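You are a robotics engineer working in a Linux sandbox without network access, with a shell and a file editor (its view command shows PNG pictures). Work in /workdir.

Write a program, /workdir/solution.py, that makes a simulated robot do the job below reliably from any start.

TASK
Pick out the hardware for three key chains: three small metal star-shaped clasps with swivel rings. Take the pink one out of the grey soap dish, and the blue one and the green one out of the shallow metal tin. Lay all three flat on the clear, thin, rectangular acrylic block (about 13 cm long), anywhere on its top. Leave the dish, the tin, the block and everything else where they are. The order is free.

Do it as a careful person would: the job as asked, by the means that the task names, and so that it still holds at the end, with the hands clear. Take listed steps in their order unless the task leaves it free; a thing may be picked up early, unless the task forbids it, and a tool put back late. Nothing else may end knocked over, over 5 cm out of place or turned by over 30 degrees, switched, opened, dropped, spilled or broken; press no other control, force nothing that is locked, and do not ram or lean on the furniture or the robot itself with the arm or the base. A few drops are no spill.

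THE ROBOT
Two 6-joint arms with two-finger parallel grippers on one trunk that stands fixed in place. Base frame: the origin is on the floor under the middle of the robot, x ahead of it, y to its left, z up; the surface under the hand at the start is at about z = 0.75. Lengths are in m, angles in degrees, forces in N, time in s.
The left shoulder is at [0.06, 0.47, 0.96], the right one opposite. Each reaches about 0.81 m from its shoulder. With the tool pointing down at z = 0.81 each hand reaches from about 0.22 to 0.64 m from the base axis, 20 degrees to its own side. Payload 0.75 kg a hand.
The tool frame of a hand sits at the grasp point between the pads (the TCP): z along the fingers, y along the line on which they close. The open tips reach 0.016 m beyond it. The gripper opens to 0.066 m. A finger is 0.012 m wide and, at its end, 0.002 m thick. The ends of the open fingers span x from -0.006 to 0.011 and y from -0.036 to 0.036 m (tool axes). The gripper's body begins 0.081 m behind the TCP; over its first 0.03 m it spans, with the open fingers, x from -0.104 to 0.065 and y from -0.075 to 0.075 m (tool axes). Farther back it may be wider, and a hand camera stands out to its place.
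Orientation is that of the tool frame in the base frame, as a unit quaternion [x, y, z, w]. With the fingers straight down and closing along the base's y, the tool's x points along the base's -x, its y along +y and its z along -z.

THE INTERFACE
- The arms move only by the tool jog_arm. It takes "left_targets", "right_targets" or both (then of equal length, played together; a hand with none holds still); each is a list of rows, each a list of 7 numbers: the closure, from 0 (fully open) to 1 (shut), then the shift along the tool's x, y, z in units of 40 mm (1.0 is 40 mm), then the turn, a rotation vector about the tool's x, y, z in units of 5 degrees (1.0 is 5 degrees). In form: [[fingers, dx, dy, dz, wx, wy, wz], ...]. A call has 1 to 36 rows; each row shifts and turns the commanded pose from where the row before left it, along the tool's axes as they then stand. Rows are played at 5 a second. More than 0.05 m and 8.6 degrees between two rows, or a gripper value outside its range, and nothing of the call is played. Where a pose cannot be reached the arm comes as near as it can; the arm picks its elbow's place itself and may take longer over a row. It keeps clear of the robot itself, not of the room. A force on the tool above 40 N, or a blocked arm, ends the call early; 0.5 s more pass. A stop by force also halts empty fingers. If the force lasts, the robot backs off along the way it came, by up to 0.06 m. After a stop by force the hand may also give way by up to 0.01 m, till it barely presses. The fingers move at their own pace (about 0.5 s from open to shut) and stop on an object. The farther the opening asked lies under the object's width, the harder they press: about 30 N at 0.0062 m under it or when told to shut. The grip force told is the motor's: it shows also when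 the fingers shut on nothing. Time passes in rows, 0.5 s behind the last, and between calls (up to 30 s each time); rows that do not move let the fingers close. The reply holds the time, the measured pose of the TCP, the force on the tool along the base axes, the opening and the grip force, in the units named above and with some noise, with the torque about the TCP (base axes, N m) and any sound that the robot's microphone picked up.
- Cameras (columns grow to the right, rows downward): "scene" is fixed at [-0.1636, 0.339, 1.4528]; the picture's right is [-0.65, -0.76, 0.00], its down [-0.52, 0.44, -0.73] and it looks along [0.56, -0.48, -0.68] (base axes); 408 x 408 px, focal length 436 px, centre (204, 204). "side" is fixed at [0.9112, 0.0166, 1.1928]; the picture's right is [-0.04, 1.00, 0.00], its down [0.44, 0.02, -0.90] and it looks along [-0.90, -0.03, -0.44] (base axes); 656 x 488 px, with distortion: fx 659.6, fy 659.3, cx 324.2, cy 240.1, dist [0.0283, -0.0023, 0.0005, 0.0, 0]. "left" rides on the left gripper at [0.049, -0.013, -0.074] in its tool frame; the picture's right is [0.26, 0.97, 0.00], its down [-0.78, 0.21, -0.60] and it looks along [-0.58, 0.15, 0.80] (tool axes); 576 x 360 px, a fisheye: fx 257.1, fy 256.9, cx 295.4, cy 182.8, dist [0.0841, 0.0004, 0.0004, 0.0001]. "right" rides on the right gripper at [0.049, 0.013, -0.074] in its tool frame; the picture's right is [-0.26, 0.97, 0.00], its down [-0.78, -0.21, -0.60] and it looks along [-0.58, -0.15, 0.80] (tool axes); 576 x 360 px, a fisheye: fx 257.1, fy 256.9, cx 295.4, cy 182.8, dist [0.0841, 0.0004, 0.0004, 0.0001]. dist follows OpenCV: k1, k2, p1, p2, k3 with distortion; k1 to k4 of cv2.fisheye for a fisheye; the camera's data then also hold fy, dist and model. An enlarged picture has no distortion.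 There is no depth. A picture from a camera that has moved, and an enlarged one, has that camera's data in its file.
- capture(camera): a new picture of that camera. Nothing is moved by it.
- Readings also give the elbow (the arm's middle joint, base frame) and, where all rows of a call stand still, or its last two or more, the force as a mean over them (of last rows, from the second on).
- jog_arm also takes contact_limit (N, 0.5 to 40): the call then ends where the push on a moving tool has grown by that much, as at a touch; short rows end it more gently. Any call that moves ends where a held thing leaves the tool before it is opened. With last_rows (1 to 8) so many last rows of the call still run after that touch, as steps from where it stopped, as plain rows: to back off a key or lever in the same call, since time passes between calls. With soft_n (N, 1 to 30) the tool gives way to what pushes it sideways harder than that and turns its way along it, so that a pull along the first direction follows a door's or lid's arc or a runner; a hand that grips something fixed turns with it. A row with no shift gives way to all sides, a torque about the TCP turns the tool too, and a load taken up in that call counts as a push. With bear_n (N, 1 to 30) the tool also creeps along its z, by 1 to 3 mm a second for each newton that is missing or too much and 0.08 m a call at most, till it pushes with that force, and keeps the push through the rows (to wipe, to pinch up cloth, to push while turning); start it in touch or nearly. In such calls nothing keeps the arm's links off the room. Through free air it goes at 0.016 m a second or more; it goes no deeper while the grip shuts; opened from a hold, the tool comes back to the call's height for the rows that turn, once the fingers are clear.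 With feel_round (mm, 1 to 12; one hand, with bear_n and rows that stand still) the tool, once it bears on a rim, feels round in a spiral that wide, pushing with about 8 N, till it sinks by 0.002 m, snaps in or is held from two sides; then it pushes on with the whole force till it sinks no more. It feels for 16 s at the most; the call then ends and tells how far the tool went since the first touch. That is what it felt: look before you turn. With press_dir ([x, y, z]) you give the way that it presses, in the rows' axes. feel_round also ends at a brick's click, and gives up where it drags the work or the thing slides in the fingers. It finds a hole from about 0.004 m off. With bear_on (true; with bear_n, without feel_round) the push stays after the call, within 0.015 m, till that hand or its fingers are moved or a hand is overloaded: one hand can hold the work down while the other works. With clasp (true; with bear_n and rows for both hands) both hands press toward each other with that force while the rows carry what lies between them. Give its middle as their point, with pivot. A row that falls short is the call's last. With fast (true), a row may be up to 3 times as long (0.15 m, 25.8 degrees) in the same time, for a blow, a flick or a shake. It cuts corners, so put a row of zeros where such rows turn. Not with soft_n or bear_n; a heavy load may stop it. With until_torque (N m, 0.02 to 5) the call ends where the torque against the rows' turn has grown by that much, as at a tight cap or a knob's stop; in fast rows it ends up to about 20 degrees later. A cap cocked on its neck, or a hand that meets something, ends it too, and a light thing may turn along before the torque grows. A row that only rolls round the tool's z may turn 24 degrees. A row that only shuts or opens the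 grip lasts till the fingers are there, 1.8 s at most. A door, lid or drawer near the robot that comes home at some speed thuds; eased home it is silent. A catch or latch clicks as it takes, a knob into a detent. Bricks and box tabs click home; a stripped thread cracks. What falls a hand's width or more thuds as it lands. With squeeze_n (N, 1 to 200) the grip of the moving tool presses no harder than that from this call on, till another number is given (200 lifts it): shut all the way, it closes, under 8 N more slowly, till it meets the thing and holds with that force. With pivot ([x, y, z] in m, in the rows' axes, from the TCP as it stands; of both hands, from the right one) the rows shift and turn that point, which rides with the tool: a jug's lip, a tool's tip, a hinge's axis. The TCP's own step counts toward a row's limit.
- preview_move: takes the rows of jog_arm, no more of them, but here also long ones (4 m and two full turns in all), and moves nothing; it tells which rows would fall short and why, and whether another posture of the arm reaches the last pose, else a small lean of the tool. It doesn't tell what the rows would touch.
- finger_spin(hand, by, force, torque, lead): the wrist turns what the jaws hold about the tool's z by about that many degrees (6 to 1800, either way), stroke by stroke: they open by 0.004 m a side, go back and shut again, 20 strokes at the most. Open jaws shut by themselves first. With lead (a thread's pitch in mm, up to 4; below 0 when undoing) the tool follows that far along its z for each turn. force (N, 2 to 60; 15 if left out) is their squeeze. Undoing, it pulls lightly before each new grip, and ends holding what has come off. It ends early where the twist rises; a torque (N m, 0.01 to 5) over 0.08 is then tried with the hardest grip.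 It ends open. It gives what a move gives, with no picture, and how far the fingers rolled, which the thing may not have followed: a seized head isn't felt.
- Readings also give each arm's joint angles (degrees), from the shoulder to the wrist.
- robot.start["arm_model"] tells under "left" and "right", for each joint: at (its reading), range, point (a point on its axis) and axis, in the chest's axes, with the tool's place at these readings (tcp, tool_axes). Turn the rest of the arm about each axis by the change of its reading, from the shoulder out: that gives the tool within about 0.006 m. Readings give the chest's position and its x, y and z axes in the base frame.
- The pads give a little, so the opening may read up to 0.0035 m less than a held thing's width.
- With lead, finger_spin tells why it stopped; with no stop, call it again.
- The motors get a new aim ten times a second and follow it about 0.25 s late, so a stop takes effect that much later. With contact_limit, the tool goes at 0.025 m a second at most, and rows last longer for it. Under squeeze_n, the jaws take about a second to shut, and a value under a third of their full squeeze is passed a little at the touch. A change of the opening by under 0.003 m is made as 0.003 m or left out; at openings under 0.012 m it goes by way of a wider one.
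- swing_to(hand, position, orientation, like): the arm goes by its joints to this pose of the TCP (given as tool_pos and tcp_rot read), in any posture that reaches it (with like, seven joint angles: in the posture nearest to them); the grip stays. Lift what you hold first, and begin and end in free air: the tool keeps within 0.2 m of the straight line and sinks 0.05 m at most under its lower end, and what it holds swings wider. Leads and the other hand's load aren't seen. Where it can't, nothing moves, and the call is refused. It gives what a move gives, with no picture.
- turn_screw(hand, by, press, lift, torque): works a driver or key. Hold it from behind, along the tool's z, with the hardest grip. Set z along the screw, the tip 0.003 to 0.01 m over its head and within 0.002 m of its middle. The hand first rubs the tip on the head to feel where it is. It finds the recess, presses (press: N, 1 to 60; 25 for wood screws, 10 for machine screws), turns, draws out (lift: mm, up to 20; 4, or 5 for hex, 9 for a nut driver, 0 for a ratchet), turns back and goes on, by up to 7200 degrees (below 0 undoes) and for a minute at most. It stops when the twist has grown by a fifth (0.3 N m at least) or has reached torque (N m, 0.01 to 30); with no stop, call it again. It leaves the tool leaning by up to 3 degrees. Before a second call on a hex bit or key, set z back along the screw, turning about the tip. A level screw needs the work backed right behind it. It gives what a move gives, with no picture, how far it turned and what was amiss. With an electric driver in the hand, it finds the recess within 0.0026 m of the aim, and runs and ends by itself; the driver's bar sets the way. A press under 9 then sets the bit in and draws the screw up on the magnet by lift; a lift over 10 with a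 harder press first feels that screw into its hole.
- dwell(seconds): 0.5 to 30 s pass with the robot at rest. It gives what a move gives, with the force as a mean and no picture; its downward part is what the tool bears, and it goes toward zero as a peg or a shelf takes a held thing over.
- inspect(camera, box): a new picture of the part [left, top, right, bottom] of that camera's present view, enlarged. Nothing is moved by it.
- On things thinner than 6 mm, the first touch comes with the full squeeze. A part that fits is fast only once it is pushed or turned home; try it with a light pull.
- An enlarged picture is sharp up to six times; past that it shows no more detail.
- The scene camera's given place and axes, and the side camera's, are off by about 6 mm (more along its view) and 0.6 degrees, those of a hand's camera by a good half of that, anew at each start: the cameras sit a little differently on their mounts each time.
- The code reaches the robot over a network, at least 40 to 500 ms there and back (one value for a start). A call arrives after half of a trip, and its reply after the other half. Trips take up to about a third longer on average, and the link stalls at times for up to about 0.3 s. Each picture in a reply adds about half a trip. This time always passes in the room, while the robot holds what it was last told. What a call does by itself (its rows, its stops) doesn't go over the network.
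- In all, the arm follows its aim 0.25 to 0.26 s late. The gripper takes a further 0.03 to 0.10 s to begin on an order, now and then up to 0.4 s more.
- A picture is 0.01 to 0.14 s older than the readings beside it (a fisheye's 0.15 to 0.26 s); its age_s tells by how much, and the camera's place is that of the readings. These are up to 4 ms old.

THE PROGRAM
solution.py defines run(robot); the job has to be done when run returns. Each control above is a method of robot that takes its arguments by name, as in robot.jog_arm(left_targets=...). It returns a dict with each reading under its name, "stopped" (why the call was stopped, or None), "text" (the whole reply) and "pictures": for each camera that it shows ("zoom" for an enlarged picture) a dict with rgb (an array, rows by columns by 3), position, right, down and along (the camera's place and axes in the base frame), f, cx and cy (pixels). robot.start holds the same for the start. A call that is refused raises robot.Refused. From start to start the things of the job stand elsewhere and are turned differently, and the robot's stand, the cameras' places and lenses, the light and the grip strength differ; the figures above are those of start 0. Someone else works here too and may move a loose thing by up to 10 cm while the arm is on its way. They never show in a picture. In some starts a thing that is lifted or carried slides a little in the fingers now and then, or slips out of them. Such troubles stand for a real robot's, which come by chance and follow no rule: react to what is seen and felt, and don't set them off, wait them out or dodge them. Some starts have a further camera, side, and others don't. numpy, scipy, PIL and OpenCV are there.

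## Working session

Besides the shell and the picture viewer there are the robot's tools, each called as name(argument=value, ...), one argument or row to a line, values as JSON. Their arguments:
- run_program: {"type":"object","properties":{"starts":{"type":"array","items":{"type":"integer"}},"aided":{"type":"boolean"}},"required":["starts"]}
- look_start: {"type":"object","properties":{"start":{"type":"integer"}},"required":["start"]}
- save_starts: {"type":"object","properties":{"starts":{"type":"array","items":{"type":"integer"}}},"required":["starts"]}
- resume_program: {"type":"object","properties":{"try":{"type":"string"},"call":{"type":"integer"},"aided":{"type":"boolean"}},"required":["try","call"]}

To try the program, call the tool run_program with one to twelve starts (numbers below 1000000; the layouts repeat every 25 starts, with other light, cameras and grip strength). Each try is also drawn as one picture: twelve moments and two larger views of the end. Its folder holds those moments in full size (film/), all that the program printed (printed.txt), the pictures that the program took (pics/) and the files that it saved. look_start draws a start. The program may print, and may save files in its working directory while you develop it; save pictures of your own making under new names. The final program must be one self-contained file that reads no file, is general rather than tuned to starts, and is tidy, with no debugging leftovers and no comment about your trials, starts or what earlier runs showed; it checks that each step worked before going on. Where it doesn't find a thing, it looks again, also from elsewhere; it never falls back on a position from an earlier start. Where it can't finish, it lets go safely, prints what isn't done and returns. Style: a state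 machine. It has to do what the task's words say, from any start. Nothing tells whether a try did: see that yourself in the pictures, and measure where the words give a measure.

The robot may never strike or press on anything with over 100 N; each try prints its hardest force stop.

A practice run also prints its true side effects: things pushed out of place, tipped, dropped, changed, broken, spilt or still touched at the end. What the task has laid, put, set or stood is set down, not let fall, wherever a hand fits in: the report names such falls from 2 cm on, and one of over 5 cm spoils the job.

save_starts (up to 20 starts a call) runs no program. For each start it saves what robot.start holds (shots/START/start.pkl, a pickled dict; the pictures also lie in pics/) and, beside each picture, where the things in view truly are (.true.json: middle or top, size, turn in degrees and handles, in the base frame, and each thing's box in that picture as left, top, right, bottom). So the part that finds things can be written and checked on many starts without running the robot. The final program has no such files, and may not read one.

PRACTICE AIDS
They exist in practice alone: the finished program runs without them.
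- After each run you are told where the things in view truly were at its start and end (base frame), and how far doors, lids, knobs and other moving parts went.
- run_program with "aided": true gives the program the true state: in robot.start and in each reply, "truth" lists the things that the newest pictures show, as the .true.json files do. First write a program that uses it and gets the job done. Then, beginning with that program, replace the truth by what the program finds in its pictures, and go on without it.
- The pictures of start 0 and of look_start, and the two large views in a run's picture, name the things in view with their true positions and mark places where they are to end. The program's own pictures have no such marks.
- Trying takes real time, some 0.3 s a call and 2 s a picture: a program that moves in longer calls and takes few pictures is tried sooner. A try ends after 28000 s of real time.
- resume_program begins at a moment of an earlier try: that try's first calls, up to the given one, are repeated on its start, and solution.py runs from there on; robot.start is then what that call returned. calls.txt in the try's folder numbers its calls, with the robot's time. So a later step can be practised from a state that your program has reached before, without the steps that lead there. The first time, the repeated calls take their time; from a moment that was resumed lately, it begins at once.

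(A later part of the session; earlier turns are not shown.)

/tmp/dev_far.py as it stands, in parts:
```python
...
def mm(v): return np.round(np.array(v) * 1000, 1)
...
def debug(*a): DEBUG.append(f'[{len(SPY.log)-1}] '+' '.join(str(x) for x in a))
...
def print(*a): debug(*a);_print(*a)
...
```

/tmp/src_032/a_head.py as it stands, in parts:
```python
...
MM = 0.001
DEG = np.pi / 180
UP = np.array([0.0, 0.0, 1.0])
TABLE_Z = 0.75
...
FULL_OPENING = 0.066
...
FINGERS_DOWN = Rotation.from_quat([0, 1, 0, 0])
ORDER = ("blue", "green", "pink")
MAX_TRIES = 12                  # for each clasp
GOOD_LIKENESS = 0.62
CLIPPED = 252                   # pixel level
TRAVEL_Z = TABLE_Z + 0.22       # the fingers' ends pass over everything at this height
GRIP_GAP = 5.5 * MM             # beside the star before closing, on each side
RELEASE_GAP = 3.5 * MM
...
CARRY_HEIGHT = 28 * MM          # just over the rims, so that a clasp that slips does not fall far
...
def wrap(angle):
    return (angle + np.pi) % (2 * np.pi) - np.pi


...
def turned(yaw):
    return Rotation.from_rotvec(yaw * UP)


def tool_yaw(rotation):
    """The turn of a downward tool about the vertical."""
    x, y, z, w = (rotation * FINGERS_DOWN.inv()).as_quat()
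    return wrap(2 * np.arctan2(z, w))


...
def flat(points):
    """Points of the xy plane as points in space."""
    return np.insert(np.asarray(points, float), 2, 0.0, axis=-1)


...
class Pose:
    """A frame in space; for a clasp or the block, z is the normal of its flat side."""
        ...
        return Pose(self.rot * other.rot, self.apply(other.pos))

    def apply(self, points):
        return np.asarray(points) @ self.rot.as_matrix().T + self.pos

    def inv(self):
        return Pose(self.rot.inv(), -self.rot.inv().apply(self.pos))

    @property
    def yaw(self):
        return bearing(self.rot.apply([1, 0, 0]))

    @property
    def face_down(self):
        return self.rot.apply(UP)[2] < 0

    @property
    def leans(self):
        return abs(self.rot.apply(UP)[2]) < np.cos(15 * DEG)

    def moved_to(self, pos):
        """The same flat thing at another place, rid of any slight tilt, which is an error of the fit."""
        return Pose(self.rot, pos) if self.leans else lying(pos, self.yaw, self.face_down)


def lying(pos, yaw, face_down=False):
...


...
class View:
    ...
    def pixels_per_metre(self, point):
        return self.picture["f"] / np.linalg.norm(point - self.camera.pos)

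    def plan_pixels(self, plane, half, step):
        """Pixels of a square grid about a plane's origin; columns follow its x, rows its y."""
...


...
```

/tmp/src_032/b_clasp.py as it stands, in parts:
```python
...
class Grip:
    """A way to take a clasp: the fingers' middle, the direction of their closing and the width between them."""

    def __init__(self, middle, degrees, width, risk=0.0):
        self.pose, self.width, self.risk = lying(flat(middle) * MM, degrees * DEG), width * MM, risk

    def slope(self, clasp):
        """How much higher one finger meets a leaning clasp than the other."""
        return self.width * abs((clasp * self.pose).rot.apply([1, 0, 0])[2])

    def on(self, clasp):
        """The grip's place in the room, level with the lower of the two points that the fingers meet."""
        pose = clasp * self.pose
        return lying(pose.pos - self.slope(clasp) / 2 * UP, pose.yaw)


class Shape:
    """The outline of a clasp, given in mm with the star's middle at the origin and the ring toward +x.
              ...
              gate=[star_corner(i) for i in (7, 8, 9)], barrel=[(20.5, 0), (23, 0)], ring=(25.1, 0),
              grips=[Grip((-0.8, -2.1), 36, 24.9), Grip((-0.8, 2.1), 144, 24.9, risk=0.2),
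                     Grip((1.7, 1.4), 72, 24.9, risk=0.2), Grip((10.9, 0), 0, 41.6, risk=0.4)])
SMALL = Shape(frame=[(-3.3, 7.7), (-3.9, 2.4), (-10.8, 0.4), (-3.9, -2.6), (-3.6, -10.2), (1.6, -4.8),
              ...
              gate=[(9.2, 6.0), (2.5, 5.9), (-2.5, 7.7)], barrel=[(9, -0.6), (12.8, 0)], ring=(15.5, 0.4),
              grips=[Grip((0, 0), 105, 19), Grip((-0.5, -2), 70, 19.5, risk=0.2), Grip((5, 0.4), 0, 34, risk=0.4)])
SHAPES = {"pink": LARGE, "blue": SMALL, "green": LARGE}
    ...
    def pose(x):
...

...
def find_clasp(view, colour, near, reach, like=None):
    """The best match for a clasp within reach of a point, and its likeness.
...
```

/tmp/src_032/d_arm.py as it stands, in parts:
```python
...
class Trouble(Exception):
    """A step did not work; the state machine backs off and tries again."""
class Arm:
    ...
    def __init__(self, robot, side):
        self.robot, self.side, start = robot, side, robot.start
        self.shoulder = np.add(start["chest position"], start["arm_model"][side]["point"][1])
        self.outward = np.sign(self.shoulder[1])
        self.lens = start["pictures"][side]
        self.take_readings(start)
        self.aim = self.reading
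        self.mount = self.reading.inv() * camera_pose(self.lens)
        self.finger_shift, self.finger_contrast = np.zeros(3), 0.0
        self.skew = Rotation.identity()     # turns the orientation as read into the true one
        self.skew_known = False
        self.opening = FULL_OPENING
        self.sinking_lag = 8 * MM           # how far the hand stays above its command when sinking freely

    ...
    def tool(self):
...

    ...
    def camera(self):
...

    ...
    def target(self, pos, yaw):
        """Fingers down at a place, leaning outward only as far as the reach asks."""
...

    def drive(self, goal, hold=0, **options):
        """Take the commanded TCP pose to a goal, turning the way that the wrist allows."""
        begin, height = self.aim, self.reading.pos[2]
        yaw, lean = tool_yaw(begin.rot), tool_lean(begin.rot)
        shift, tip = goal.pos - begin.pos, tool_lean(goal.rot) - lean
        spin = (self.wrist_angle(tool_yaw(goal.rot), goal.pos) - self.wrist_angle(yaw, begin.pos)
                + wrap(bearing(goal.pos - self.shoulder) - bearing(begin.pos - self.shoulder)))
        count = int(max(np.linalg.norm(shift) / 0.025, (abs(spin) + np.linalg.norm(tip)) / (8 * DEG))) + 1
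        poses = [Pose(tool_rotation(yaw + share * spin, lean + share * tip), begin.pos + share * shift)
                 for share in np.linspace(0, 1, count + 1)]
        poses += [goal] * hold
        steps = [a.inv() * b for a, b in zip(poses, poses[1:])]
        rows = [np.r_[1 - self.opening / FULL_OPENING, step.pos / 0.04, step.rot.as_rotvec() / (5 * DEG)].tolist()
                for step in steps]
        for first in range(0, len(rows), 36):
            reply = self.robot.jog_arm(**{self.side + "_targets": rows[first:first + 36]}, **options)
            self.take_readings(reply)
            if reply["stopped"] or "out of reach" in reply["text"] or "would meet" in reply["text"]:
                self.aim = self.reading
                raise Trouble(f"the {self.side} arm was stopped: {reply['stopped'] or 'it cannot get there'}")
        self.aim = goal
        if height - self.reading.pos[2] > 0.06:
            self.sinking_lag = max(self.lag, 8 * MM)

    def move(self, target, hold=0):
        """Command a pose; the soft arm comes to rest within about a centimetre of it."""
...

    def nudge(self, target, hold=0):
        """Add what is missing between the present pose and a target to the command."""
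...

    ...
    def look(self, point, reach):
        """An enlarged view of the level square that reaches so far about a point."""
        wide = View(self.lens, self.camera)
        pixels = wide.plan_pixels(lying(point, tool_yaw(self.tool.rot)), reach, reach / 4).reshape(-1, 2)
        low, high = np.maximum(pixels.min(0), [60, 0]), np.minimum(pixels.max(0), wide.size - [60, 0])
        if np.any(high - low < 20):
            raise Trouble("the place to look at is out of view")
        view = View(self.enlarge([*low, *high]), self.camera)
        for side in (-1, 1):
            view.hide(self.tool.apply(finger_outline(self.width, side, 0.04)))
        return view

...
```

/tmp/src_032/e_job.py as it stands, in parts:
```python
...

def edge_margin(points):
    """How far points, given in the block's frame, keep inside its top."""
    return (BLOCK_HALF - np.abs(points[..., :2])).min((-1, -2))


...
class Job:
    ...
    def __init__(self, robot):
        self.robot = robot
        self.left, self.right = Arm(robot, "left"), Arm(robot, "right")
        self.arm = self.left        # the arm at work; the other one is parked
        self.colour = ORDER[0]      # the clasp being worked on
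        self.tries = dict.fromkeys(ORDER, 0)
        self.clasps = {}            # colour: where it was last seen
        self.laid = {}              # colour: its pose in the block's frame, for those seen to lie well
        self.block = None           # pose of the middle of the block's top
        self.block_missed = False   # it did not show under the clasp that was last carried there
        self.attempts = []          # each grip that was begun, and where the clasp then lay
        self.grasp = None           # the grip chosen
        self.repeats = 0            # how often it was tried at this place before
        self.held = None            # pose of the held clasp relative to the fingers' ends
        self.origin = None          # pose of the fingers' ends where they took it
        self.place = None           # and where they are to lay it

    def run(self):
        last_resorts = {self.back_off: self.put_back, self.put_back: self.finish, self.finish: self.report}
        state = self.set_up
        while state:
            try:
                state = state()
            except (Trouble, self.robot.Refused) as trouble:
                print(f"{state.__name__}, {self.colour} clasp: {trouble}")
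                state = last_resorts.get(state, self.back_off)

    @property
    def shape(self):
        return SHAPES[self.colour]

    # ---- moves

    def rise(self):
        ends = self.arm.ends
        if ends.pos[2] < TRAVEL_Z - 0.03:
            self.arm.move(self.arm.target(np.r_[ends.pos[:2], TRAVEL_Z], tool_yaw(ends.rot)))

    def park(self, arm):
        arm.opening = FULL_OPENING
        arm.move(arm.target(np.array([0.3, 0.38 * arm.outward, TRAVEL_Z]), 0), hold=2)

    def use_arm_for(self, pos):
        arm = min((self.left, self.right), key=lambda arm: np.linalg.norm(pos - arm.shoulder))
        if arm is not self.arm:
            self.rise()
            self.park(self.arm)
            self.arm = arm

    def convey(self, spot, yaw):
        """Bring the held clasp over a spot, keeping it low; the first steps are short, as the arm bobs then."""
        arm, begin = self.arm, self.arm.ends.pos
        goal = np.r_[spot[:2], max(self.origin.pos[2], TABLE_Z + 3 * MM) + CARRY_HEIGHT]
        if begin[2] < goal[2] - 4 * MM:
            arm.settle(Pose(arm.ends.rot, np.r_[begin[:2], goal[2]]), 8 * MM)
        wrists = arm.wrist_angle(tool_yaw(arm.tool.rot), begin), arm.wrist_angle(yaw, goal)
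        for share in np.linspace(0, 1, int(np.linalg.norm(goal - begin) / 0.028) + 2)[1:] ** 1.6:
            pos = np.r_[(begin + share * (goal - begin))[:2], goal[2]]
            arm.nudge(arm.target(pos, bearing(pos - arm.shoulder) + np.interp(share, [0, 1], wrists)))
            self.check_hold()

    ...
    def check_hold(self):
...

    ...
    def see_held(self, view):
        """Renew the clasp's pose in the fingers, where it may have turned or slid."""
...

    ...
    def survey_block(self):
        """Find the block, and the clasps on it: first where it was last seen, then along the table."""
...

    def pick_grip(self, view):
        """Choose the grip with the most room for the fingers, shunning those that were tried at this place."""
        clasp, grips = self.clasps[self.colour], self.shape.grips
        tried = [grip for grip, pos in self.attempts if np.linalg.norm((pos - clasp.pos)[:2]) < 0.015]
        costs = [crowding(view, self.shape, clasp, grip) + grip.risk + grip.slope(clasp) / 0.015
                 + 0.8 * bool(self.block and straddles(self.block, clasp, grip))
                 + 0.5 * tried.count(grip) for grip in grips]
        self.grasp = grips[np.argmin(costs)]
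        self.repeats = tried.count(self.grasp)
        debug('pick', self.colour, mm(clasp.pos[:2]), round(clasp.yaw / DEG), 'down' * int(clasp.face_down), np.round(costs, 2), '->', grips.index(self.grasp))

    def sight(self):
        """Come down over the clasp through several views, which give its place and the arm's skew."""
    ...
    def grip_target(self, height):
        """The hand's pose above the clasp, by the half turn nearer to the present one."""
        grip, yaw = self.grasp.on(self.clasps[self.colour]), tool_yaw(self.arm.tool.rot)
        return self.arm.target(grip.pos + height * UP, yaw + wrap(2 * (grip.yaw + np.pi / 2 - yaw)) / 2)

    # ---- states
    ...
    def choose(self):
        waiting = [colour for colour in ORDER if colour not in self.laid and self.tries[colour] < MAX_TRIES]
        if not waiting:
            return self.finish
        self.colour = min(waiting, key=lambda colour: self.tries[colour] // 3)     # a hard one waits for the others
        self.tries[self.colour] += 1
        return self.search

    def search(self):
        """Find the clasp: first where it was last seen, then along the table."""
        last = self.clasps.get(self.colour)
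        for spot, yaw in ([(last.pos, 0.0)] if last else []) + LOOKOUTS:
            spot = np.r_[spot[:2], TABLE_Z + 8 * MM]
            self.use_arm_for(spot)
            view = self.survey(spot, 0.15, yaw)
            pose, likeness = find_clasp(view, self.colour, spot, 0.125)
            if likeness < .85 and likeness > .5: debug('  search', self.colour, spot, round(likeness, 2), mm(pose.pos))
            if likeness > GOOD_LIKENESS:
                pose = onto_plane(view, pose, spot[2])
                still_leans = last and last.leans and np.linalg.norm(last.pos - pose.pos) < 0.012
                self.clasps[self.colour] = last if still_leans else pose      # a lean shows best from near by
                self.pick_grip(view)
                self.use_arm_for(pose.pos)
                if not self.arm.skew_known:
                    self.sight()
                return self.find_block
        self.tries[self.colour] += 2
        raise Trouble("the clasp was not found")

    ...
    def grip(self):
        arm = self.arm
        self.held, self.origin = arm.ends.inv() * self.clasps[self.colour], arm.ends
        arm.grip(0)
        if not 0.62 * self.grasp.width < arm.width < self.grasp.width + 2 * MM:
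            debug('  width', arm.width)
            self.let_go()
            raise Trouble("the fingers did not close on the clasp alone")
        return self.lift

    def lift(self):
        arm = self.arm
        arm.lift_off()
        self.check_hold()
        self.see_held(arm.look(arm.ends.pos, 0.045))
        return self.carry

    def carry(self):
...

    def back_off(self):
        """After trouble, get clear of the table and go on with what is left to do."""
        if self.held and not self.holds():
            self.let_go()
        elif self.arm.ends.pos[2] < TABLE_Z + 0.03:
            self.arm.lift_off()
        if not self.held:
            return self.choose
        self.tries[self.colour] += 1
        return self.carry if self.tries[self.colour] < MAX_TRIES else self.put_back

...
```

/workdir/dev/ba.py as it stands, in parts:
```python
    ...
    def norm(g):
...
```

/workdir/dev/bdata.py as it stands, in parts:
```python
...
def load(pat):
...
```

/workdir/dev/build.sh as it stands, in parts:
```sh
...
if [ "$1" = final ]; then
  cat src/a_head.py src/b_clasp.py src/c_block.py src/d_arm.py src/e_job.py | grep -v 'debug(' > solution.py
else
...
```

View /workdir/dev/a.png

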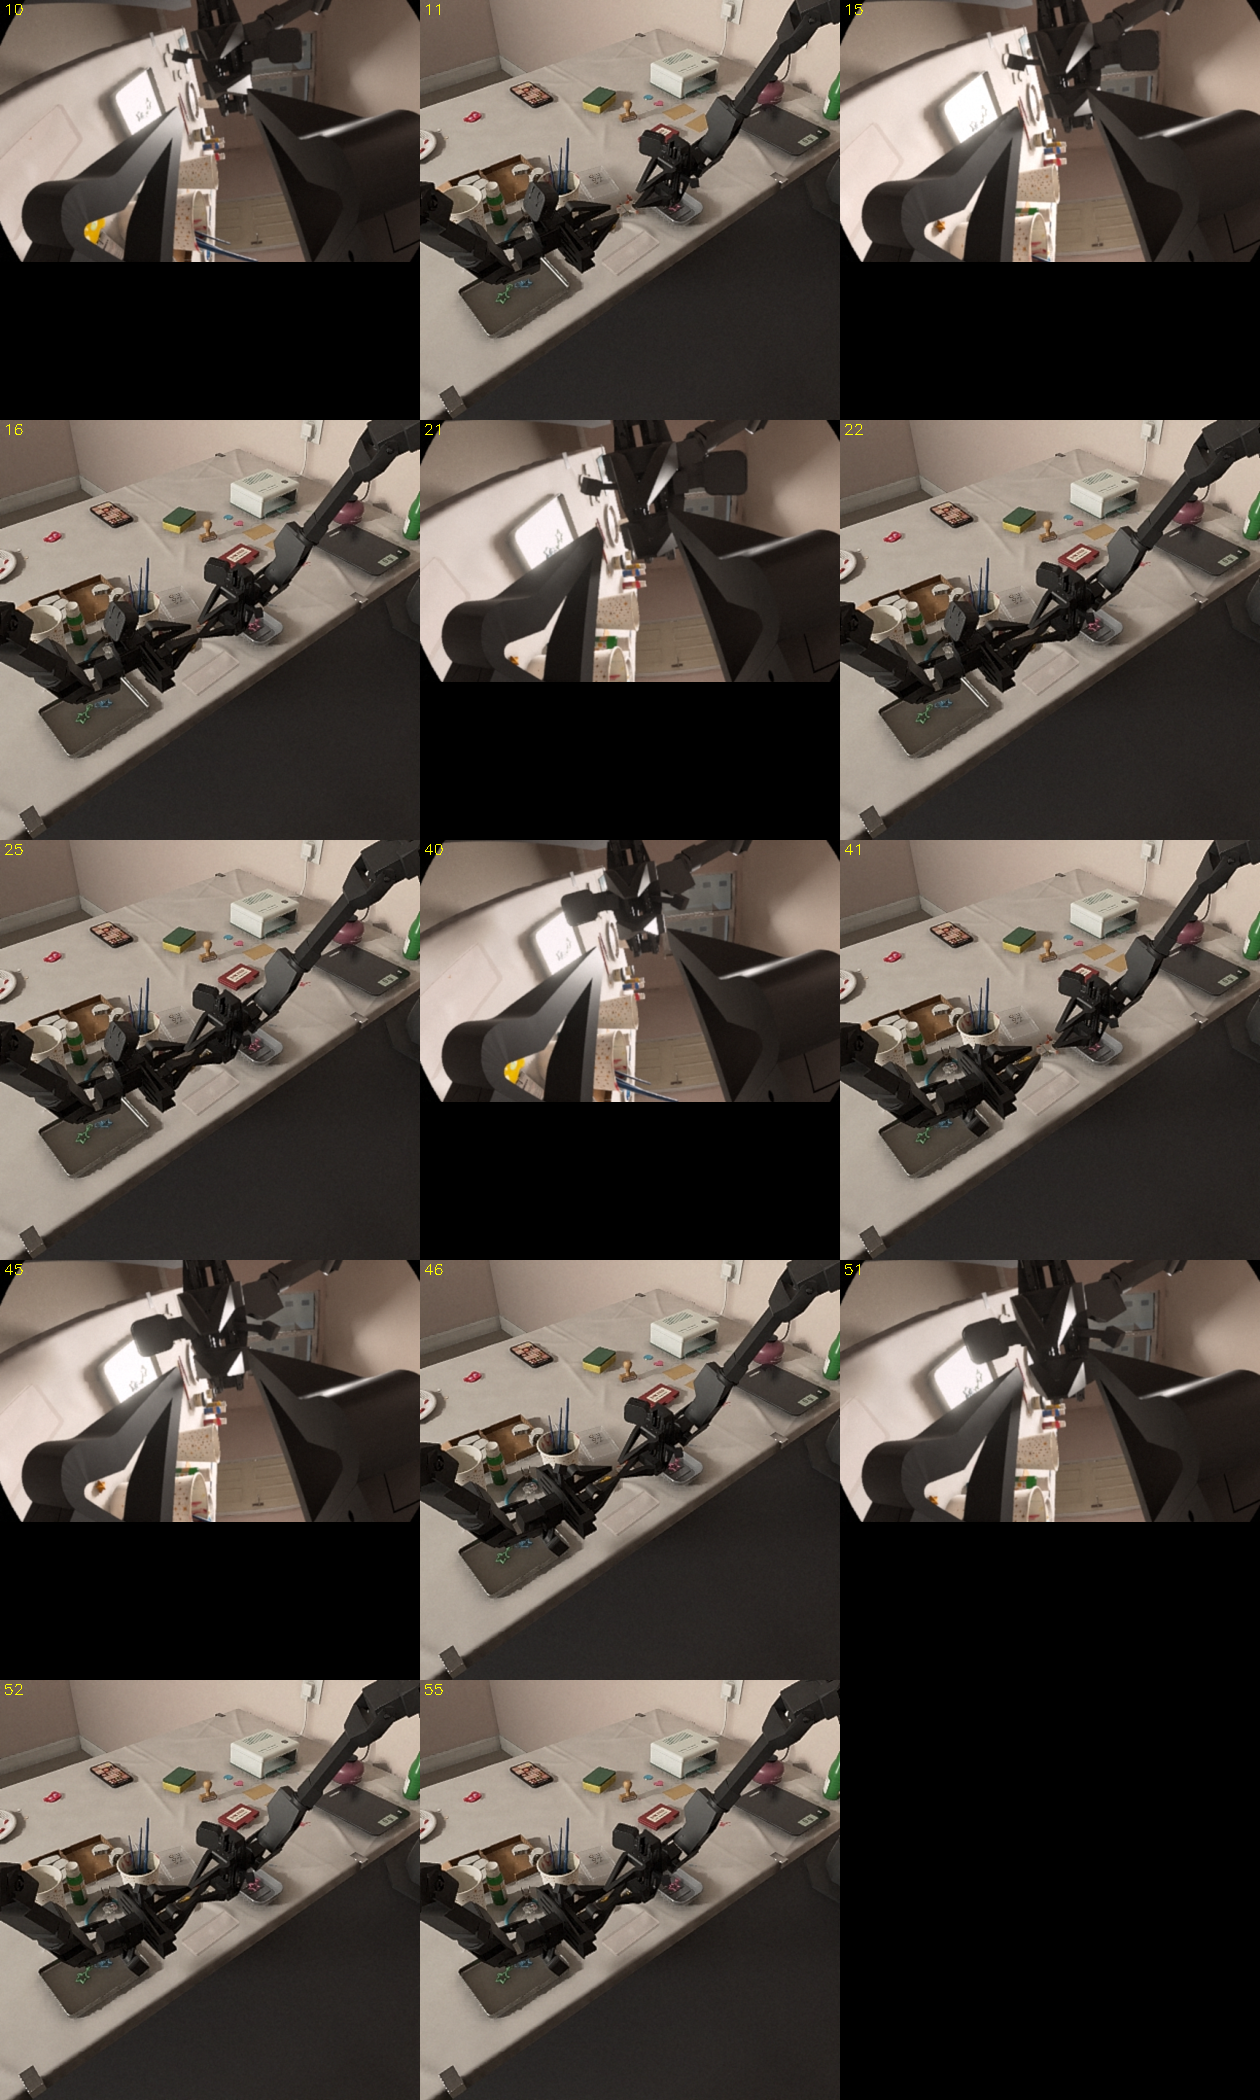

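```bash
cd /workdir; grep -c "^\[.*\] pick" runs/0{19,2,3}*/debug.txt | awk -F: '{s+=$2} END{print s}'; grep "pick.*down" runs/0{19,2,3}*/debug.txt | cut -c1-150; sed -n 1,40p dev/replay3.py; nproc
```

```text
180
runs/020_start127/debug.txt:[72] pick blue [352.4  72.5] -16 down [1.14 1.3  1.24] -> 0
runs/020_start127/debug.txt:[99] pick blue [351.2  72.3] -15 down [1.61 1.26 1.22] -> 2
runs/020_start127/debug.txt:[386] pick pink [ 335.4 -160. ] 21 down [0.52 0.73 0.61 0.89] -> 0
runs/020_start133/debug.txt:[211] pick green [333.7  47.4] -111 down [0.57 0.67 0.71 0.84] -> 0
runs/020_start133/debug.txt:[377] pick pink [ 396.1 -205.2] -4 down [0.76 1.   1.02 1.18] -> 0
runs/020_start133/debug.txt:[404] pick pink [ 399.3 -204.6] -4 down [1.28 1.02 1.03 1.19] -> 1
runs/020_start133/debug.txt:[432] pick pink [ 397.5 -204.4] -4 down [1.24 1.48 0.99 1.15] -> 2
runs/020_start76/debug.txt:[59] pick blue [349.9  59.2] -75 down [0.49 1.01 1.28] -> 0
runs/020_start76/debug.txt:[310] pick pink [ 338.5 -202.1] -7 down [0.9  0.81 1.28 0.71] -> 3
runs/020_start76/debug.txt:[350] pick pink [ 319.8 -157.5] 42 down [0.42 0.75 0.64 0.89] -> 0
runs/023_start130/debug.txt:[160] pick green [330.2 222.7] -167 down [0.36 0.55 0.52 0.77] -> 0
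runs/023_start130/debug.txt:[209] pick green [339.3 231. ] -112 down [0.77 0.42 0.46 0.69] -> 1
runs/032_start227/debug.txt:[208] pick pink [ 362.5 -241.2] 171 down [0.62 0.72 0.97 0.93] -> 0
# replays a logged run with its own code and records every block match with the truth
import pickle,sys,os,io,contextlib,types
import numpy as np
run=os.path.abspath(sys.argv[1]);outp=os.path.abspath('dev/tilt/'+os.path.basename(run)+'.pkl')
L=[e for e in pickle.load(open(run+'/log.pkl','rb')) if e[0]!='note']
os.makedirs('/tmp/rp',exist_ok=True);os.chdir('/tmp/rp')
m=types.ModuleType('sol');sys.modules['sol']=m;ns=m.__dict__;exec(open(run+'/solution.py').read(),ns)
class Fake:
    class Refused(Exception): pass
    def __init__(s): s.i=0;s.start=L[0][2]
    def __getattr__(s,name):
        def call(**kw):
            s.i+=1;assert L[s.i][0]==name,(s.i,name);return L[s.i][2]
        return call
F=Fake();out=[];P=lambda p:(p.rot.as_quat(),p.pos)
ns['Spy'].save=lambda s:None
_fc=ns['find_clasp'];Rotation=ns['Rotation'];Pose=ns['Pose']
def truth(pos):
    for i in range(F.i,F.i-3,-1):
        T=[t for t in L[i][2].get('truth') or [] if t['name']=='star key clasp' and np.linalg.norm((t['centre']-pos)[:2])<.03]
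        if T: return min(T,key=lambda t:np.linalg.norm((t['centre']-pos)[:2]))['tilt']
def fc(view,colour,near,reach,like=None):
    pose,l=_fc(view,colour,near,reach,like);rec=dict(run=os.path.basename(run),i=F.i,colour=colour,l=l,tilt=np.degrees(np.arccos(abs(pose.rot.apply([0,0,1])[2]))),true=truth(pose.pos),like=like is not None,reach=reach)
    if .4<l<.88:
        c=ns['tint'](view.rgb,colour)
        p2,l2=max((ns['fit_clasp'](view,c,ns['SHAPES'][colour],Pose(Rotation.from_rotvec(.61*ns['heading'](w))*pose.rot,pose.pos)) for w in np.arange(6)*np.pi/3),key=lambda f:f[1])
        rec.update(l2=l2,tilt2=np.degrees(np.arccos(abs(p2.rot.apply([0,0,1])[2]))))
    out.append(rec);return pose,l
ns['find_clasp']=fc
try:
    with contextlib.redirect_stdout(io.StringIO()): ns['run'](F)
except Exception as e: print('stopped',repr(e))
print(run,F.i,len(L),len(out));pickle.dump(out,open(outp,'wb'))
2
```

```bash
cd /workdir; mkdir -p dev/face; python3 - <<'E'
s=open('dev/replay3.py').read()
s=s.replace("dev/tilt/","dev/face/")
a=s.index("    if .4<l<.88:");b=s.index("    out.append(rec)")
s=s[:a]+'''    if l>.6:
        c=ns['tint'](view.rgb,colour);sh=ns['SHAPES'][colour]
        p2,l2=max((ns['fit_clasp'](view,c,sh,pose*ns['lying']([0,0,0],y,True)) for y in (0,)),key=lambda f:f[1])
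        rec.update(l2=l2,down=bool(pose.face_down),ppm=view.pixels_per_metre(pose.pos),dist=np.linalg.norm(pose.pos-view.camera.pos))
'''+s[b:]
open('dev/replay4.py','w').write(s)
E
ls -d runs/032* runs/031* runs/023_start130 runs/020* | OMP_NUM_THREADS=1 OPENBLAS_NUM_THREADS=1 timeout 560 xargs -P2 -n1 python3 dev/replay4.py 2>&1 | tail -25
```

```text
/workdir/runs/023_start130 346 347 92
/workdir/dev/replay4.py:23: RuntimeWarning: invalid value encountered in arccos
  pose,l=_fc(view,colour,near,reach,like);rec=dict(run=os.path.basename(run),i=F.i,colour=colour,l=l,tilt=np.degrees(np.arccos(abs(pose.rot.apply([0,0,1])[2]))),true=truth(pose.pos),like=like is not None,reach=reach)
/workdir/runs/031_start200 225 226 65
/workdir/runs/020_start133 1173 1174 397
/workdir/dev/replay4.py:23: RuntimeWarning: invalid value encountered in arccos
  pose,l=_fc(view,colour,near,reach,like);rec=dict(run=os.path.basename(run),i=F.i,colour=colour,l=l,tilt=np.degrees(np.arccos(abs(pose.rot.apply([0,0,1])[2]))),true=truth(pose.pos),like=like is not None,reach=reach)
/workdir/dev/replay4.py:23: RuntimeWarning: invalid value encountered in arccos
  pose,l=_fc(view,colour,near,reach,like);rec=dict(run=os.path.basename(run),i=F.i,colour=colour,l=l,tilt=np.degrees(np.arccos(abs(pose.rot.apply([0,0,1])[2]))),true=truth(pose.pos),like=like is not None,reach=reach)
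/workdir/runs/031_start203 261 262 77
/workdir/dev/replay4.py:23: RuntimeWarning: invalid value encountered in arccos
  pose,l=_fc(view,colour,near,reach,like);rec=dict(run=os.path.basename(run),i=F.i,colour=colour,l=l,tilt=np.degrees(np.arccos(abs(pose.rot.apply([0,0,1])[2]))),true=truth(pose.pos),like=like is not None,reach=reach)
/workdir/runs/031_start208 233 234 69
/workdir/dev/replay4.py:23: RuntimeWarning: invalid value encountered in arccos
  pose,l=_fc(view,colour,near,reach,like);rec=dict(run=os.path.basename(run),i=F.i,colour=colour,l=l,tilt=np.degrees(np.arccos(abs(pose.rot.apply([0,0,1])[2]))),true=truth(pose.pos),like=like is not None,reach=reach)
/workdir/runs/031_start209 220 221 64
/workdir/runs/031_start210 212 213 63
/workdir/dev/replay4.py:23: RuntimeWarning: invalid value encountered in arccos
  pose,l=_fc(view,colour,near,reach,like);rec=dict(run=os.path.basename(run),i=F.i,colour=colour,l=l,tilt=np.degrees(np.arccos(abs(pose.rot.apply([0,0,1])[2]))),true=truth(pose.pos),like=like is not None,reach=reach)
/workdir/dev/replay4.py:23: RuntimeWarning: invalid value encountered in arccos
  pose,l=_fc(view,colour,near,reach,like);rec=dict(run=os.path.basename(run),i=F.i,colour=colour,l=l,tilt=np.degrees(np.arccos(abs(pose.rot.apply([0,0,1])[2]))),true=truth(pose.pos),like=like is not None,reach=reach)
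/workdir/runs/031_start211 280 281 76
/workdir/runs/032_start211 276 277 74
/workdir/dev/replay4.py:23: RuntimeWarning: invalid value encountered in arccos
  pose,l=_fc(view,colour,near,reach,like);rec=dict(run=os.path.basename(run),i=F.i,colour=colour,l=l,tilt=np.degrees(np.arccos(abs(pose.rot.apply([0,0,1])[2]))),true=truth(pose.pos),like=like is not None,reach=reach)
```

```bash
cd /workdir; cat > dev/facestat.py <<'E'
import pickle,glob,numpy as np
R=[r for f in sorted(glob.glob('dev/face/*.pkl')) for r in pickle.load(open(f,'rb')) if 'l2' in r and r['true'] is not None and r['l']>.62]
print(len(R),len(glob.glob('dev/face/*.pkl')))
for col in('blue','green','pink'):
  for name,sel in(('search',lambda r:not r['like'] and r['reach']>.1),('laid',lambda r:not r['like'] and r['reach']<.1),('close',lambda r:r['like'] and r['dist']<.18),('mid',lambda r:r['like'] and r['dist']>=.18)):
    S=[r for r in R if r['colour']==col and sel(r) and (r['true']<20 or r['true']>160)]
    if not S: continue
    m=np.array([(r['l']-r['l2'])*(1 if r['down']==(r['true']>90) else -1) for r in S])
    print(col,name,len(S),'wrong',sum(r['down']!=(r['true']>90) for r in S),'margin pct',np.round(np.percentile(m,[0,5,25,50,100]),3))
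for r in R:
    if not r['like'] and r['down']!=(r['true']>90): print({k:(round(v,3) if isinstance(v,float) else v) for k,v in r.items()})
E
python3 dev/facestat.py
```

```text
1097 12
blue search 24 wrong 0 margin pct [0.044 0.097 0.137 0.147 0.173]
blue laid 86 wrong 0 margin pct [0.15  0.171 0.182 0.185 0.196]
blue close 242 wrong 0 margin pct [0.039 0.131 0.161 0.171 0.197]
blue mid 39 wrong 0 margin pct [0.129 0.154 0.169 0.174 0.197]
green search 24 wrong 0 margin pct [0.006 0.014 0.022 0.025 0.031]
green laid 64 wrong 0 margin pct [0.012 0.014 0.016 0.017 0.023]
green close 195 wrong 0 margin pct [-0.012  0.01   0.018  0.021  0.033]
green mid 26 wrong 0 margin pct [0.008 0.011 0.018 0.02  0.023]
pink search 23 wrong 2 margin pct [-0.002  0.002  0.012  0.016  0.03 ]
pink laid 16 wrong 0 margin pct [0.012 0.014 0.018 0.018 0.022]
pink close 207 wrong 7 margin pct [0.005 0.009 0.016 0.017 0.054]
pink mid 58 wrong 1 margin pct [0.001 0.009 0.015 0.017 0.034]
{'run': '020_start104', 'i': 414, 'colour': 'pink', 'l': np.float64(0.842), 'tilt': np.float64(4.326), 'true': 8, 'like': False, 'reach': 0.125, 'l2': np.float64(0.843), 'down': True, 'ppm': np.float64(1255.915), 'dist': np.float64(0.317)}
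{'run': '020_start76', 'i': 310, 'colour': 'pink', 'l': np.float64(0.923), 'tilt': np.float64(9.435), 'true': 13, 'like': False, 'reach': 0.125, 'l2': np.float64(0.921), 'down': True, 'ppm': np.float64(1284.42), 'dist': np.float64(0.301)}
```

```bash
cd /workdir; pkill -f replay4; python3 - <<'E'
def sub(p,old,new,n=1):
    s=open(p).read();assert s.count(old)==n,(p,old,s.count(old));open(p,'w').write(s.replace(old,new))
A,B,D,J='src/a_head.py','src/b_clasp.py','src/d_arm.py','src/e_job.py'
sub(A,"MAX_TRIES = 12                  # for each clasp\n","MAX_TRIES = 12                  # for each clasp\nMAX_TURNINGS = 4                # tries to turn a clasp face up\n")
sub(A,"GRIP_GAP = 5.5","MEETING_Z = TABLE_Z + 0.16      # level hands clear the low things at this height\nGRIP_GAP = 5.5")
sub(B,'''    """A way to take a clasp: the fingers' middle, the direction of their closing and the width between them."""

    def __init__(self, middle, degrees, width, risk=0.0):
        self.pose, self.width, self.risk = lying(flat(middle) * MM, degrees * DEG), width * MM, risk
''','''    """A way to take a clasp: the fingers' middle, the direction of their closing and the width between them.

    Its partner is the index of a grip for which it leaves room, so that the other hand can take over.
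    """

    def __init__(self, middle, degrees, width, risk=0.0, partner=None):
        self.pose, self.width = lying(flat(middle) * MM, degrees * DEG), width * MM
        self.risk, self.partner = risk, partner
''')
sub(B,'''Grip((-0.8, 2.1), 144, 24.9, risk=0.2),
                     Grip((1.7, 1.4), 72, 24.9, risk=0.2), Grip((10.9, 0), 0, 41.6, risk=0.4)])''','''Grip((-0.8, 2.1), 144, 24.9, risk=0.2, partner=2),
                     Grip((1.7, 1.4), 72, 24.9, risk=0.2, partner=1), Grip((10.9, 0), 0, 41.6, risk=0.4, partner=2)])''')
sub(B,'''grips=[Grip((0, 0), 105, 19), Grip((-0.5, -2), 70, 19.5, risk=0.2), Grip((5, 0.4), 0, 34, risk=0.4)])''','''grips=[Grip((0, 0), 105, 19, partner=2), Grip((-0.5, -2), 70, 19.5, risk=0.2, partner=2),
                     Grip((5, 0.4), 0, 34, risk=0.4, partner=0)])''')
sub(D,'''        self.lens = start["pictures"][side]
''','''        self.sideways = Pose(Rotation.from_rotvec([-self.outward * np.pi / 2, 0, 0]), np.zeros(3))
        self.lens = start["pictures"][side]
''')
sub(D,'''    def drive(self, goal''','''    def level_target(self, pos, yaw):
        """Fingers level at a place, pointing at the other hand."""
        return Pose(self.sideways.rot * turned(yaw) * FINGERS_DOWN, pos)

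    def drive(self, goal''')
sub(D,'''"""An enlarged view of the level square that reaches so far about a point."""''','''"""An enlarged view of the square that faces the hand and reaches so far about a point."""''')
sub(D,"wide.plan_pixels(lying(point, tool_yaw(self.tool.rot)), reach","wide.plan_pixels(Pose(self.tool.rot, point), reach")
sub(J,'''        self.block = None  ''','''        self.turnings = 0           # how often a clasp that lay face down there was to be turned over
        self.block = None  ''')
sub(J,'''        last_resorts = {self.back_off: self.put_back, self.put_back: self.finish, self.finish: self.report}
''','''        last_resorts = {self.hold_out: self.part_hands, self.take_over: self.part_hands,
                        self.back_off: self.put_back, self.put_back: self.finish, self.finish: self.report}
''')
sub(J,'''    # ---- moves

    def rise(self):
        ends = self.arm.ends
        if ends.pos[2] < TRAVEL_Z - 0.03:
            self.arm.move(self.arm.target(np.r_[ends.pos[:2], TRAVEL_Z], tool_yaw(ends.rot)))
''','''    @property
    def other_arm(self):
        return self.right if self.arm is self.left else self.left

    def is_done(self, colour):
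        return colour in self.laid and (not self.laid[colour].face_down or self.turnings >= MAX_TURNINGS)

    # ---- moves

    def rise(self, height=TRAVEL_Z):
        ends = self.arm.ends
        if ends.pos[2] < height - 0.03:
            self.arm.move(self.arm.target(np.r_[ends.pos[:2], height], tool_yaw(ends.rot)))
''')
sub(J,'''    def use_arm_for(self, pos):
        arm = min((self.left, self.right), key=lambda arm: np.linalg.norm(pos - arm.shoulder))
''','''    def use_arm_for(self, pos, nearer=True):
        arm = (min if nearer else max)((self.left, self.right), key=lambda arm: np.linalg.norm(pos - arm.shoulder))
''')
sub(J,'''        goal = np.r_[spot[:2], max(self.origin.pos[2], TABLE_Z + 3 * MM) + CARRY_HEIGHT]
''','''        goal = np.r_[spot[:2], max(max(self.origin.pos[2], TABLE_Z + 3 * MM) + CARRY_HEIGHT, begin[2] - 0.02)]
''')
sub(J,'''    def pick_grip(self, view):
        """Choose the grip with the most room for the fingers, shunning those that were tried at this place."""
        clasp, grips = self.clasps[self.colour], self.shape.grips
''','''    def pick_grip(self, view, grips):
        """Choose the grip with the most room for the fingers, shunning those that were tried at this place."""
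        clasp = self.clasps[self.colour]
''')
sub(J,"'->', grips.index(self.grasp))","'->', self.shape.grips.index(self.grasp))")
sub(J,"self.pick_grip(view)\n","self.pick_grip(view, self.shape.grips)\n")
sub(J,'''if colour not in self.laid and self.tries[colour] < MAX_TRIES]''','''if not self.is_done(colour) and self.tries[colour] < MAX_TRIES]''')
sub(J,'''        self.tries[self.colour] += 1
        return self.search
''','''        self.tries[self.colour] += 1
        return self.plan_turn if self.colour in self.laid else self.search
''')
sub(J,'''        self.see_held(arm.look(arm.ends.pos, 0.045))
        return self.carry
''','''        self.see_held(arm.look(arm.ends.pos, 0.045))
        return self.hold_out if self.laid.pop(self.colour, None) else self.carry
''')
sub(J,'''    def back_off(self):
''','''    def plan_turn(self):
        """A clasp that has fallen on its face is turned over by passing it from the nearer hand to the farther one.

        That hand, which is to lay it again, first finds the block for itself.
        """
        place = self.clasps[self.colour].pos
        try:
            self.use_arm_for(place, nearer=False)
            if not self.arm.skew_known:
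                self.sight()
            self.survey_block()
            if self.colour not in self.laid or self.is_done(self.colour):
                return self.choose
        finally:
            self.turnings += 1
        self.pick_grip(self.arm.look(self.clasps[self.colour].pos, 0.06), [g for g in self.shape.grips if g.partner is not None])
        self.use_arm_for(place)
        return self.seat

    def hold_out(self):
        """Hold the clasp out level over the block's side of the table, and bring the other hand before it."""
        giver, taker, meeting = self.arm, self.other_arm, np.array([self.block.pos[0], 0, MEETING_Z])
        self.rise(MEETING_Z)
        giver.move(giver.level_target(meeting, giver.outward * np.pi / 2), hold=2)
        self.check_hold()
        taker.opening = self.shape.grips[self.grasp.partner].width + 2 * GRIP_GAP
        taker.move(taker.level_target(giver.ends.pos + [0, 0.07 * taker.outward, 0], 0), hold=2)
        return self.take_over

    def take_over(self):
        """Take the clasp from its other side. The taking hand's looks are turned as if it pointed down."""
        giver, taker, grip = self.arm, self.other_arm, self.shape.grips[self.grasp.partner]
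        upright = taker.sideways.inv()
        clasp, reach = upright * giver.ends * self.held, 0.04
        for height in np.array([40, 20, 8] + [-3] * 6) * MM:
            view = taker.look(taker.sideways.apply(clasp.pos), reach + Shape.HALF)
            view.camera = upright * view.camera
            clasp, likeness = find_clasp(view, self.colour, clasp.pos, reach, clasp)
            if likeness < GOOD_LIKENESS:
                debug('  offered', likeness)
                raise Trouble("the clasp does not show in the other hand")
            ends, spot, reach = upright * taker.ends, grip.on(clasp), 0.012
            miss = ends.inv().apply(spot.pos - 3 * MM * UP)
            debug('  offered', round(likeness, 2), mm(miss), 'yaw', round(wrap(2 * (spot.yaw + np.pi / 2 - tool_yaw(ends.rot))) / 2 / DEG), 'tilt', np.round(clasp.rot.apply(UP)[:2] / DEG), 'rel', mm((taker.sideways * clasp).pos - (giver.ends * self.held).pos))
            if np.all(np.abs(miss) < np.array([1.3, 2, 1.5]) * MM):
                break
            if np.linalg.norm(miss[:2]) > 2.5 * MM:
                height = max(height, min(miss[2] - 3 * MM, 8 * MM))
            taker.nudge(taker.level_target(taker.sideways.apply(spot.pos + height * UP), closing_yaw(spot, 0)), hold=2)
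        else:
            raise Trouble("the other hand did not come to rest beside the star")
        taker.grip(0)
        debug('  taken', taker.width, giver.width)
        if not grip.fits(taker.width):
            raise Trouble("the other hand did not close on the clasp alone")
        self.arm, self.grasp, self.held = taker, grip, ends.inv() * clasp
        return self.part_hands

    def part_hands(self):
        """The empty hand opens and leaves; the other one points down again."""
        arm, empty = self.arm, self.other_arm
        empty.grip(FULL_OPENING)
        empty.nudge(empty.ends * Pose(Rotation.identity(), -0.05 * UP))
        self.park(empty)
        arm.move(arm.target(arm.ends.pos, 0), hold=2)
        self.check_hold()
        self.see_held(arm.look(arm.ends.pos, 0.045))
        return self.carry

    def back_off(self):
''')
sub(J,'''        grip, yaw = self.grasp.on(self.clasps[self.colour]), tool_yaw(self.arm.tool.rot)
        return self.arm.target(grip.pos + height * UP, yaw + wrap(2 * (grip.yaw + np.pi / 2 - yaw)) / 2)
''','''        grip = self.grasp.on(self.clasps[self.colour])
        return self.arm.target(grip.pos + height * UP, closing_yaw(grip, tool_yaw(self.arm.tool.rot)))
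''')
sub(J,'''        """The hand's pose above the clasp, by the half turn nearer to the present one."""
''','''        """The hand's pose above the clasp."""
''')
sub(J,'''def edge_margin(points):''','''def closing_yaw(grip, near):
    """Of the hand's two turns that close along a grip's axis, the one nearer to a given turn."""
    return near + wrap(2 * (grip.yaw + np.pi / 2 - near)) / 2


def edge_margin(points):''')
sub(J,"if not 0.62 * self.grasp.width < arm.width < self.grasp.width + 2 * MM:","if not self.grasp.fits(arm.width):")
sub(B,'''    def slope(self, clasp):''','''    def fits(self, width):
        return 0.62 * self.width < width < self.width + 2 * MM

    def slope(self, clasp):''')
E
cat > dev/hand2.py <<'E'

# experiment: turn every clasp over (and back)
MAX_TURNINGS=12
_Job=Job
class Job(_Job):
    forced=()
    def is_done(s,c): return c in s.forced and super().is_done(c)
    def take_over(s):
        try: return super().take_over()
        finally: s.forced+=(s.colour,)
    def part_hands(s):
        s.robot.capture(camera='scene');return super().part_hands()
E
dev/build.sh dev dev/hand2.py
```

```text
 1279  7148 60983 solution.py
```

run_program(
  starts=[0],
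  aided=true,
)

```text
start 0: the program ran to its end; ended at 1907 s after 1273 calls; force stops 0; side effects: clasp pink tipped; clasp pink on the floor; clasp pink was dropped, not set down; clasp blue was dropped, not set down; picture: runs/034_start0/film.png
truly, at the start (base frame, m): star key clasp middle [0.338, -0.219, 0.761], turned -95.0 degrees; acrylic block top [0.301, -0.06, 0.759], turned -87.0 degrees; star key clasp middle [0.371, 0.146, 0.756], turned -90.0 degrees; star key clasp middle [0.37, 0.196, 0.756], turned -90.0 degrees; green clasp gate middle [0.363, 0.187, 0.756], turned to -0.0 degrees (shut 0.0, open 28.0); green swivel ring middle [0.383, 0.173, 0.756], turned to 0.0 degrees (shut 0.0, open 360.0); blue swivel ring middle [0.377, 0.158, 0.756], turned to -0.0 degrees (shut 0.0, open 360.0); small baking tin middle [0.37, 0.17, 0.757], turned -90.0 degrees; blue clasp gate middle [0.365, 0.151, 0.756], turned to -0.0 degrees (shut 0.0, open 28.0); bottle cap middle [0.562, 0.096, 0.841], turned -43.0 degrees; paper cup middle [0.552, 0.168, 0.806], turned -90.0 degrees; thick paintbrush middle [0.481, -0.033, 0.845], turned 124.0 degrees; soap dish middle [0.34, -0.22, 0.762], turned 0.0 degrees; pink swivel ring middle [0.348, -0.242, 0.761], turned to 2.8 degrees (shut 0.0, open 360.0); thin paintbrush middle [0.485, -0.007, 0.826], turned 154.0 degrees; medium paintbrush middle [0.487, -0.018, 0.832], turned 127.0 degrees
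truly, at the end (base frame, m): star key clasp middle [-0.586, 0.063, 0.002], turned -97.0 degrees; acrylic block top [0.31, -0.035, 0.759], turned -87.0 degrees; star key clasp middle [0.312, -0.034, 0.761], turned -136.0 degrees; star key clasp middle [0.32, -0.076, 0.761], turned 121.0 degrees; unpainted bear middle [0.321, 0.41, 0.754], turned -75.0 degrees; unpainted bear middle [0.301, 0.48, 0.754], turned -110.0 degrees; unpainted heart middle [0.384, 0.45, 0.754], turned -80.0 degrees; unpainted heart middle [0.399, 0.515, 0.754], turned -125.0 degrees; soap dish middle [0.336, -0.218, 0.762], turned 0.0 degrees; acrylic clay roller middle [0.36, 0.593, 0.762], turned -87.0 degrees; silicone clay shaper middle [0.51, 0.455, 0.753], turned 7.0 degrees; small baking tin middle [0.365, 0.167, 0.757], turned -91.0 degrees; varnish brush middle [0.54, 0.41, 0.754], turned -10.0 degrees; ink pad lid middle [0.568, -0.39, 0.763], turned to -0.0 degrees (shut 0.0, open 170.0); clay cat charm middle [0.41, -0.14, 0.757], turned -90.0 degrees; ink pad middle [0.57, -0.39, 0.755], turned -82.0 degrees
truly, parts that move: green clasp gate turns from 0 (shut) to 28 (open) degrees: -0 at the start, -0 to 28.1 on the way, -0 at the end; green swivel ring turns from 0 (shut) to 360 (open) degrees: 0 at the start, -4.8 to 5.9 on the way, 4.8 at the end; blue swivel ring turns from 0 (shut) to 360 (open) degrees: -0 at the start, -10.6 to 11.7 on the way, 6.9 at the end; blue clasp gate turns from 0 (shut) to 28 (open) degrees: -0 at the start, -0 to 18.1 on the way, -0 at the end; pink swivel ring turns from 0 (shut) to 360 (open) degrees: 2.8 at the start, -4.5 to 2.9 on the way, -4.5 at the end; pliers handle turns from 0 (shut) to 34 (open) degrees: -0 at the start, -0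 to -0 on the way, -0 at the end; case snap tab turns from 0 (shut) to 25 (open) degrees: -0 at the start, -0 to -0 on the way, -0 at the end; yellow swivel ring turns from -100 (shut) to 100 (open) degrees: -0 at the start, -0 to -0 on the way, -0 at the end
carry, blue clasp: the left arm was stopped: stopped in row 1 (left hand): the held thing left the tool; the commanded pose is now the measured one
seat, blue clasp: something keeps the fingers from coming down
take_over, pink clasp: the other hand did not close on the clasp alone
part_hands, pink clasp: the right arm was stopped: stopped in row 12 (right hand): the held thing left the tool; the commanded pose is now the measured one
hold_out, blue clasp: the right arm was stopped: stopped in row 19 (right hand): the held thing left the tool; the commanded pose is now the measured one
part_hands, blue clasp: the clasp is not in the fingers
carry, blue clasp: the left arm was stopped: stopped in row 5 (left hand): the held thing left the tool; the commanded pose is now the measured one
carry, blue clasp: the clasp is not in the fingers
search, pink clasp: the clasp was not found
lift, blue clasp: the right arm was stopped: stopped in row 1 (right hand): the held thing left the tool; the commanded pose is now the measured one
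seat, blue clasp: something keeps the fingers from coming down
search, pink clasp: the clasp was not found
hold_out, blue clasp: the right arm was stopped: stopped in row 6 (right hand): the held thing left the tool; the commanded pose is now the measured one
part_hands, blue clasp: the clasp is not in the fingers
search, pink clasp: the clasp was not found
Not on the block: pink
```

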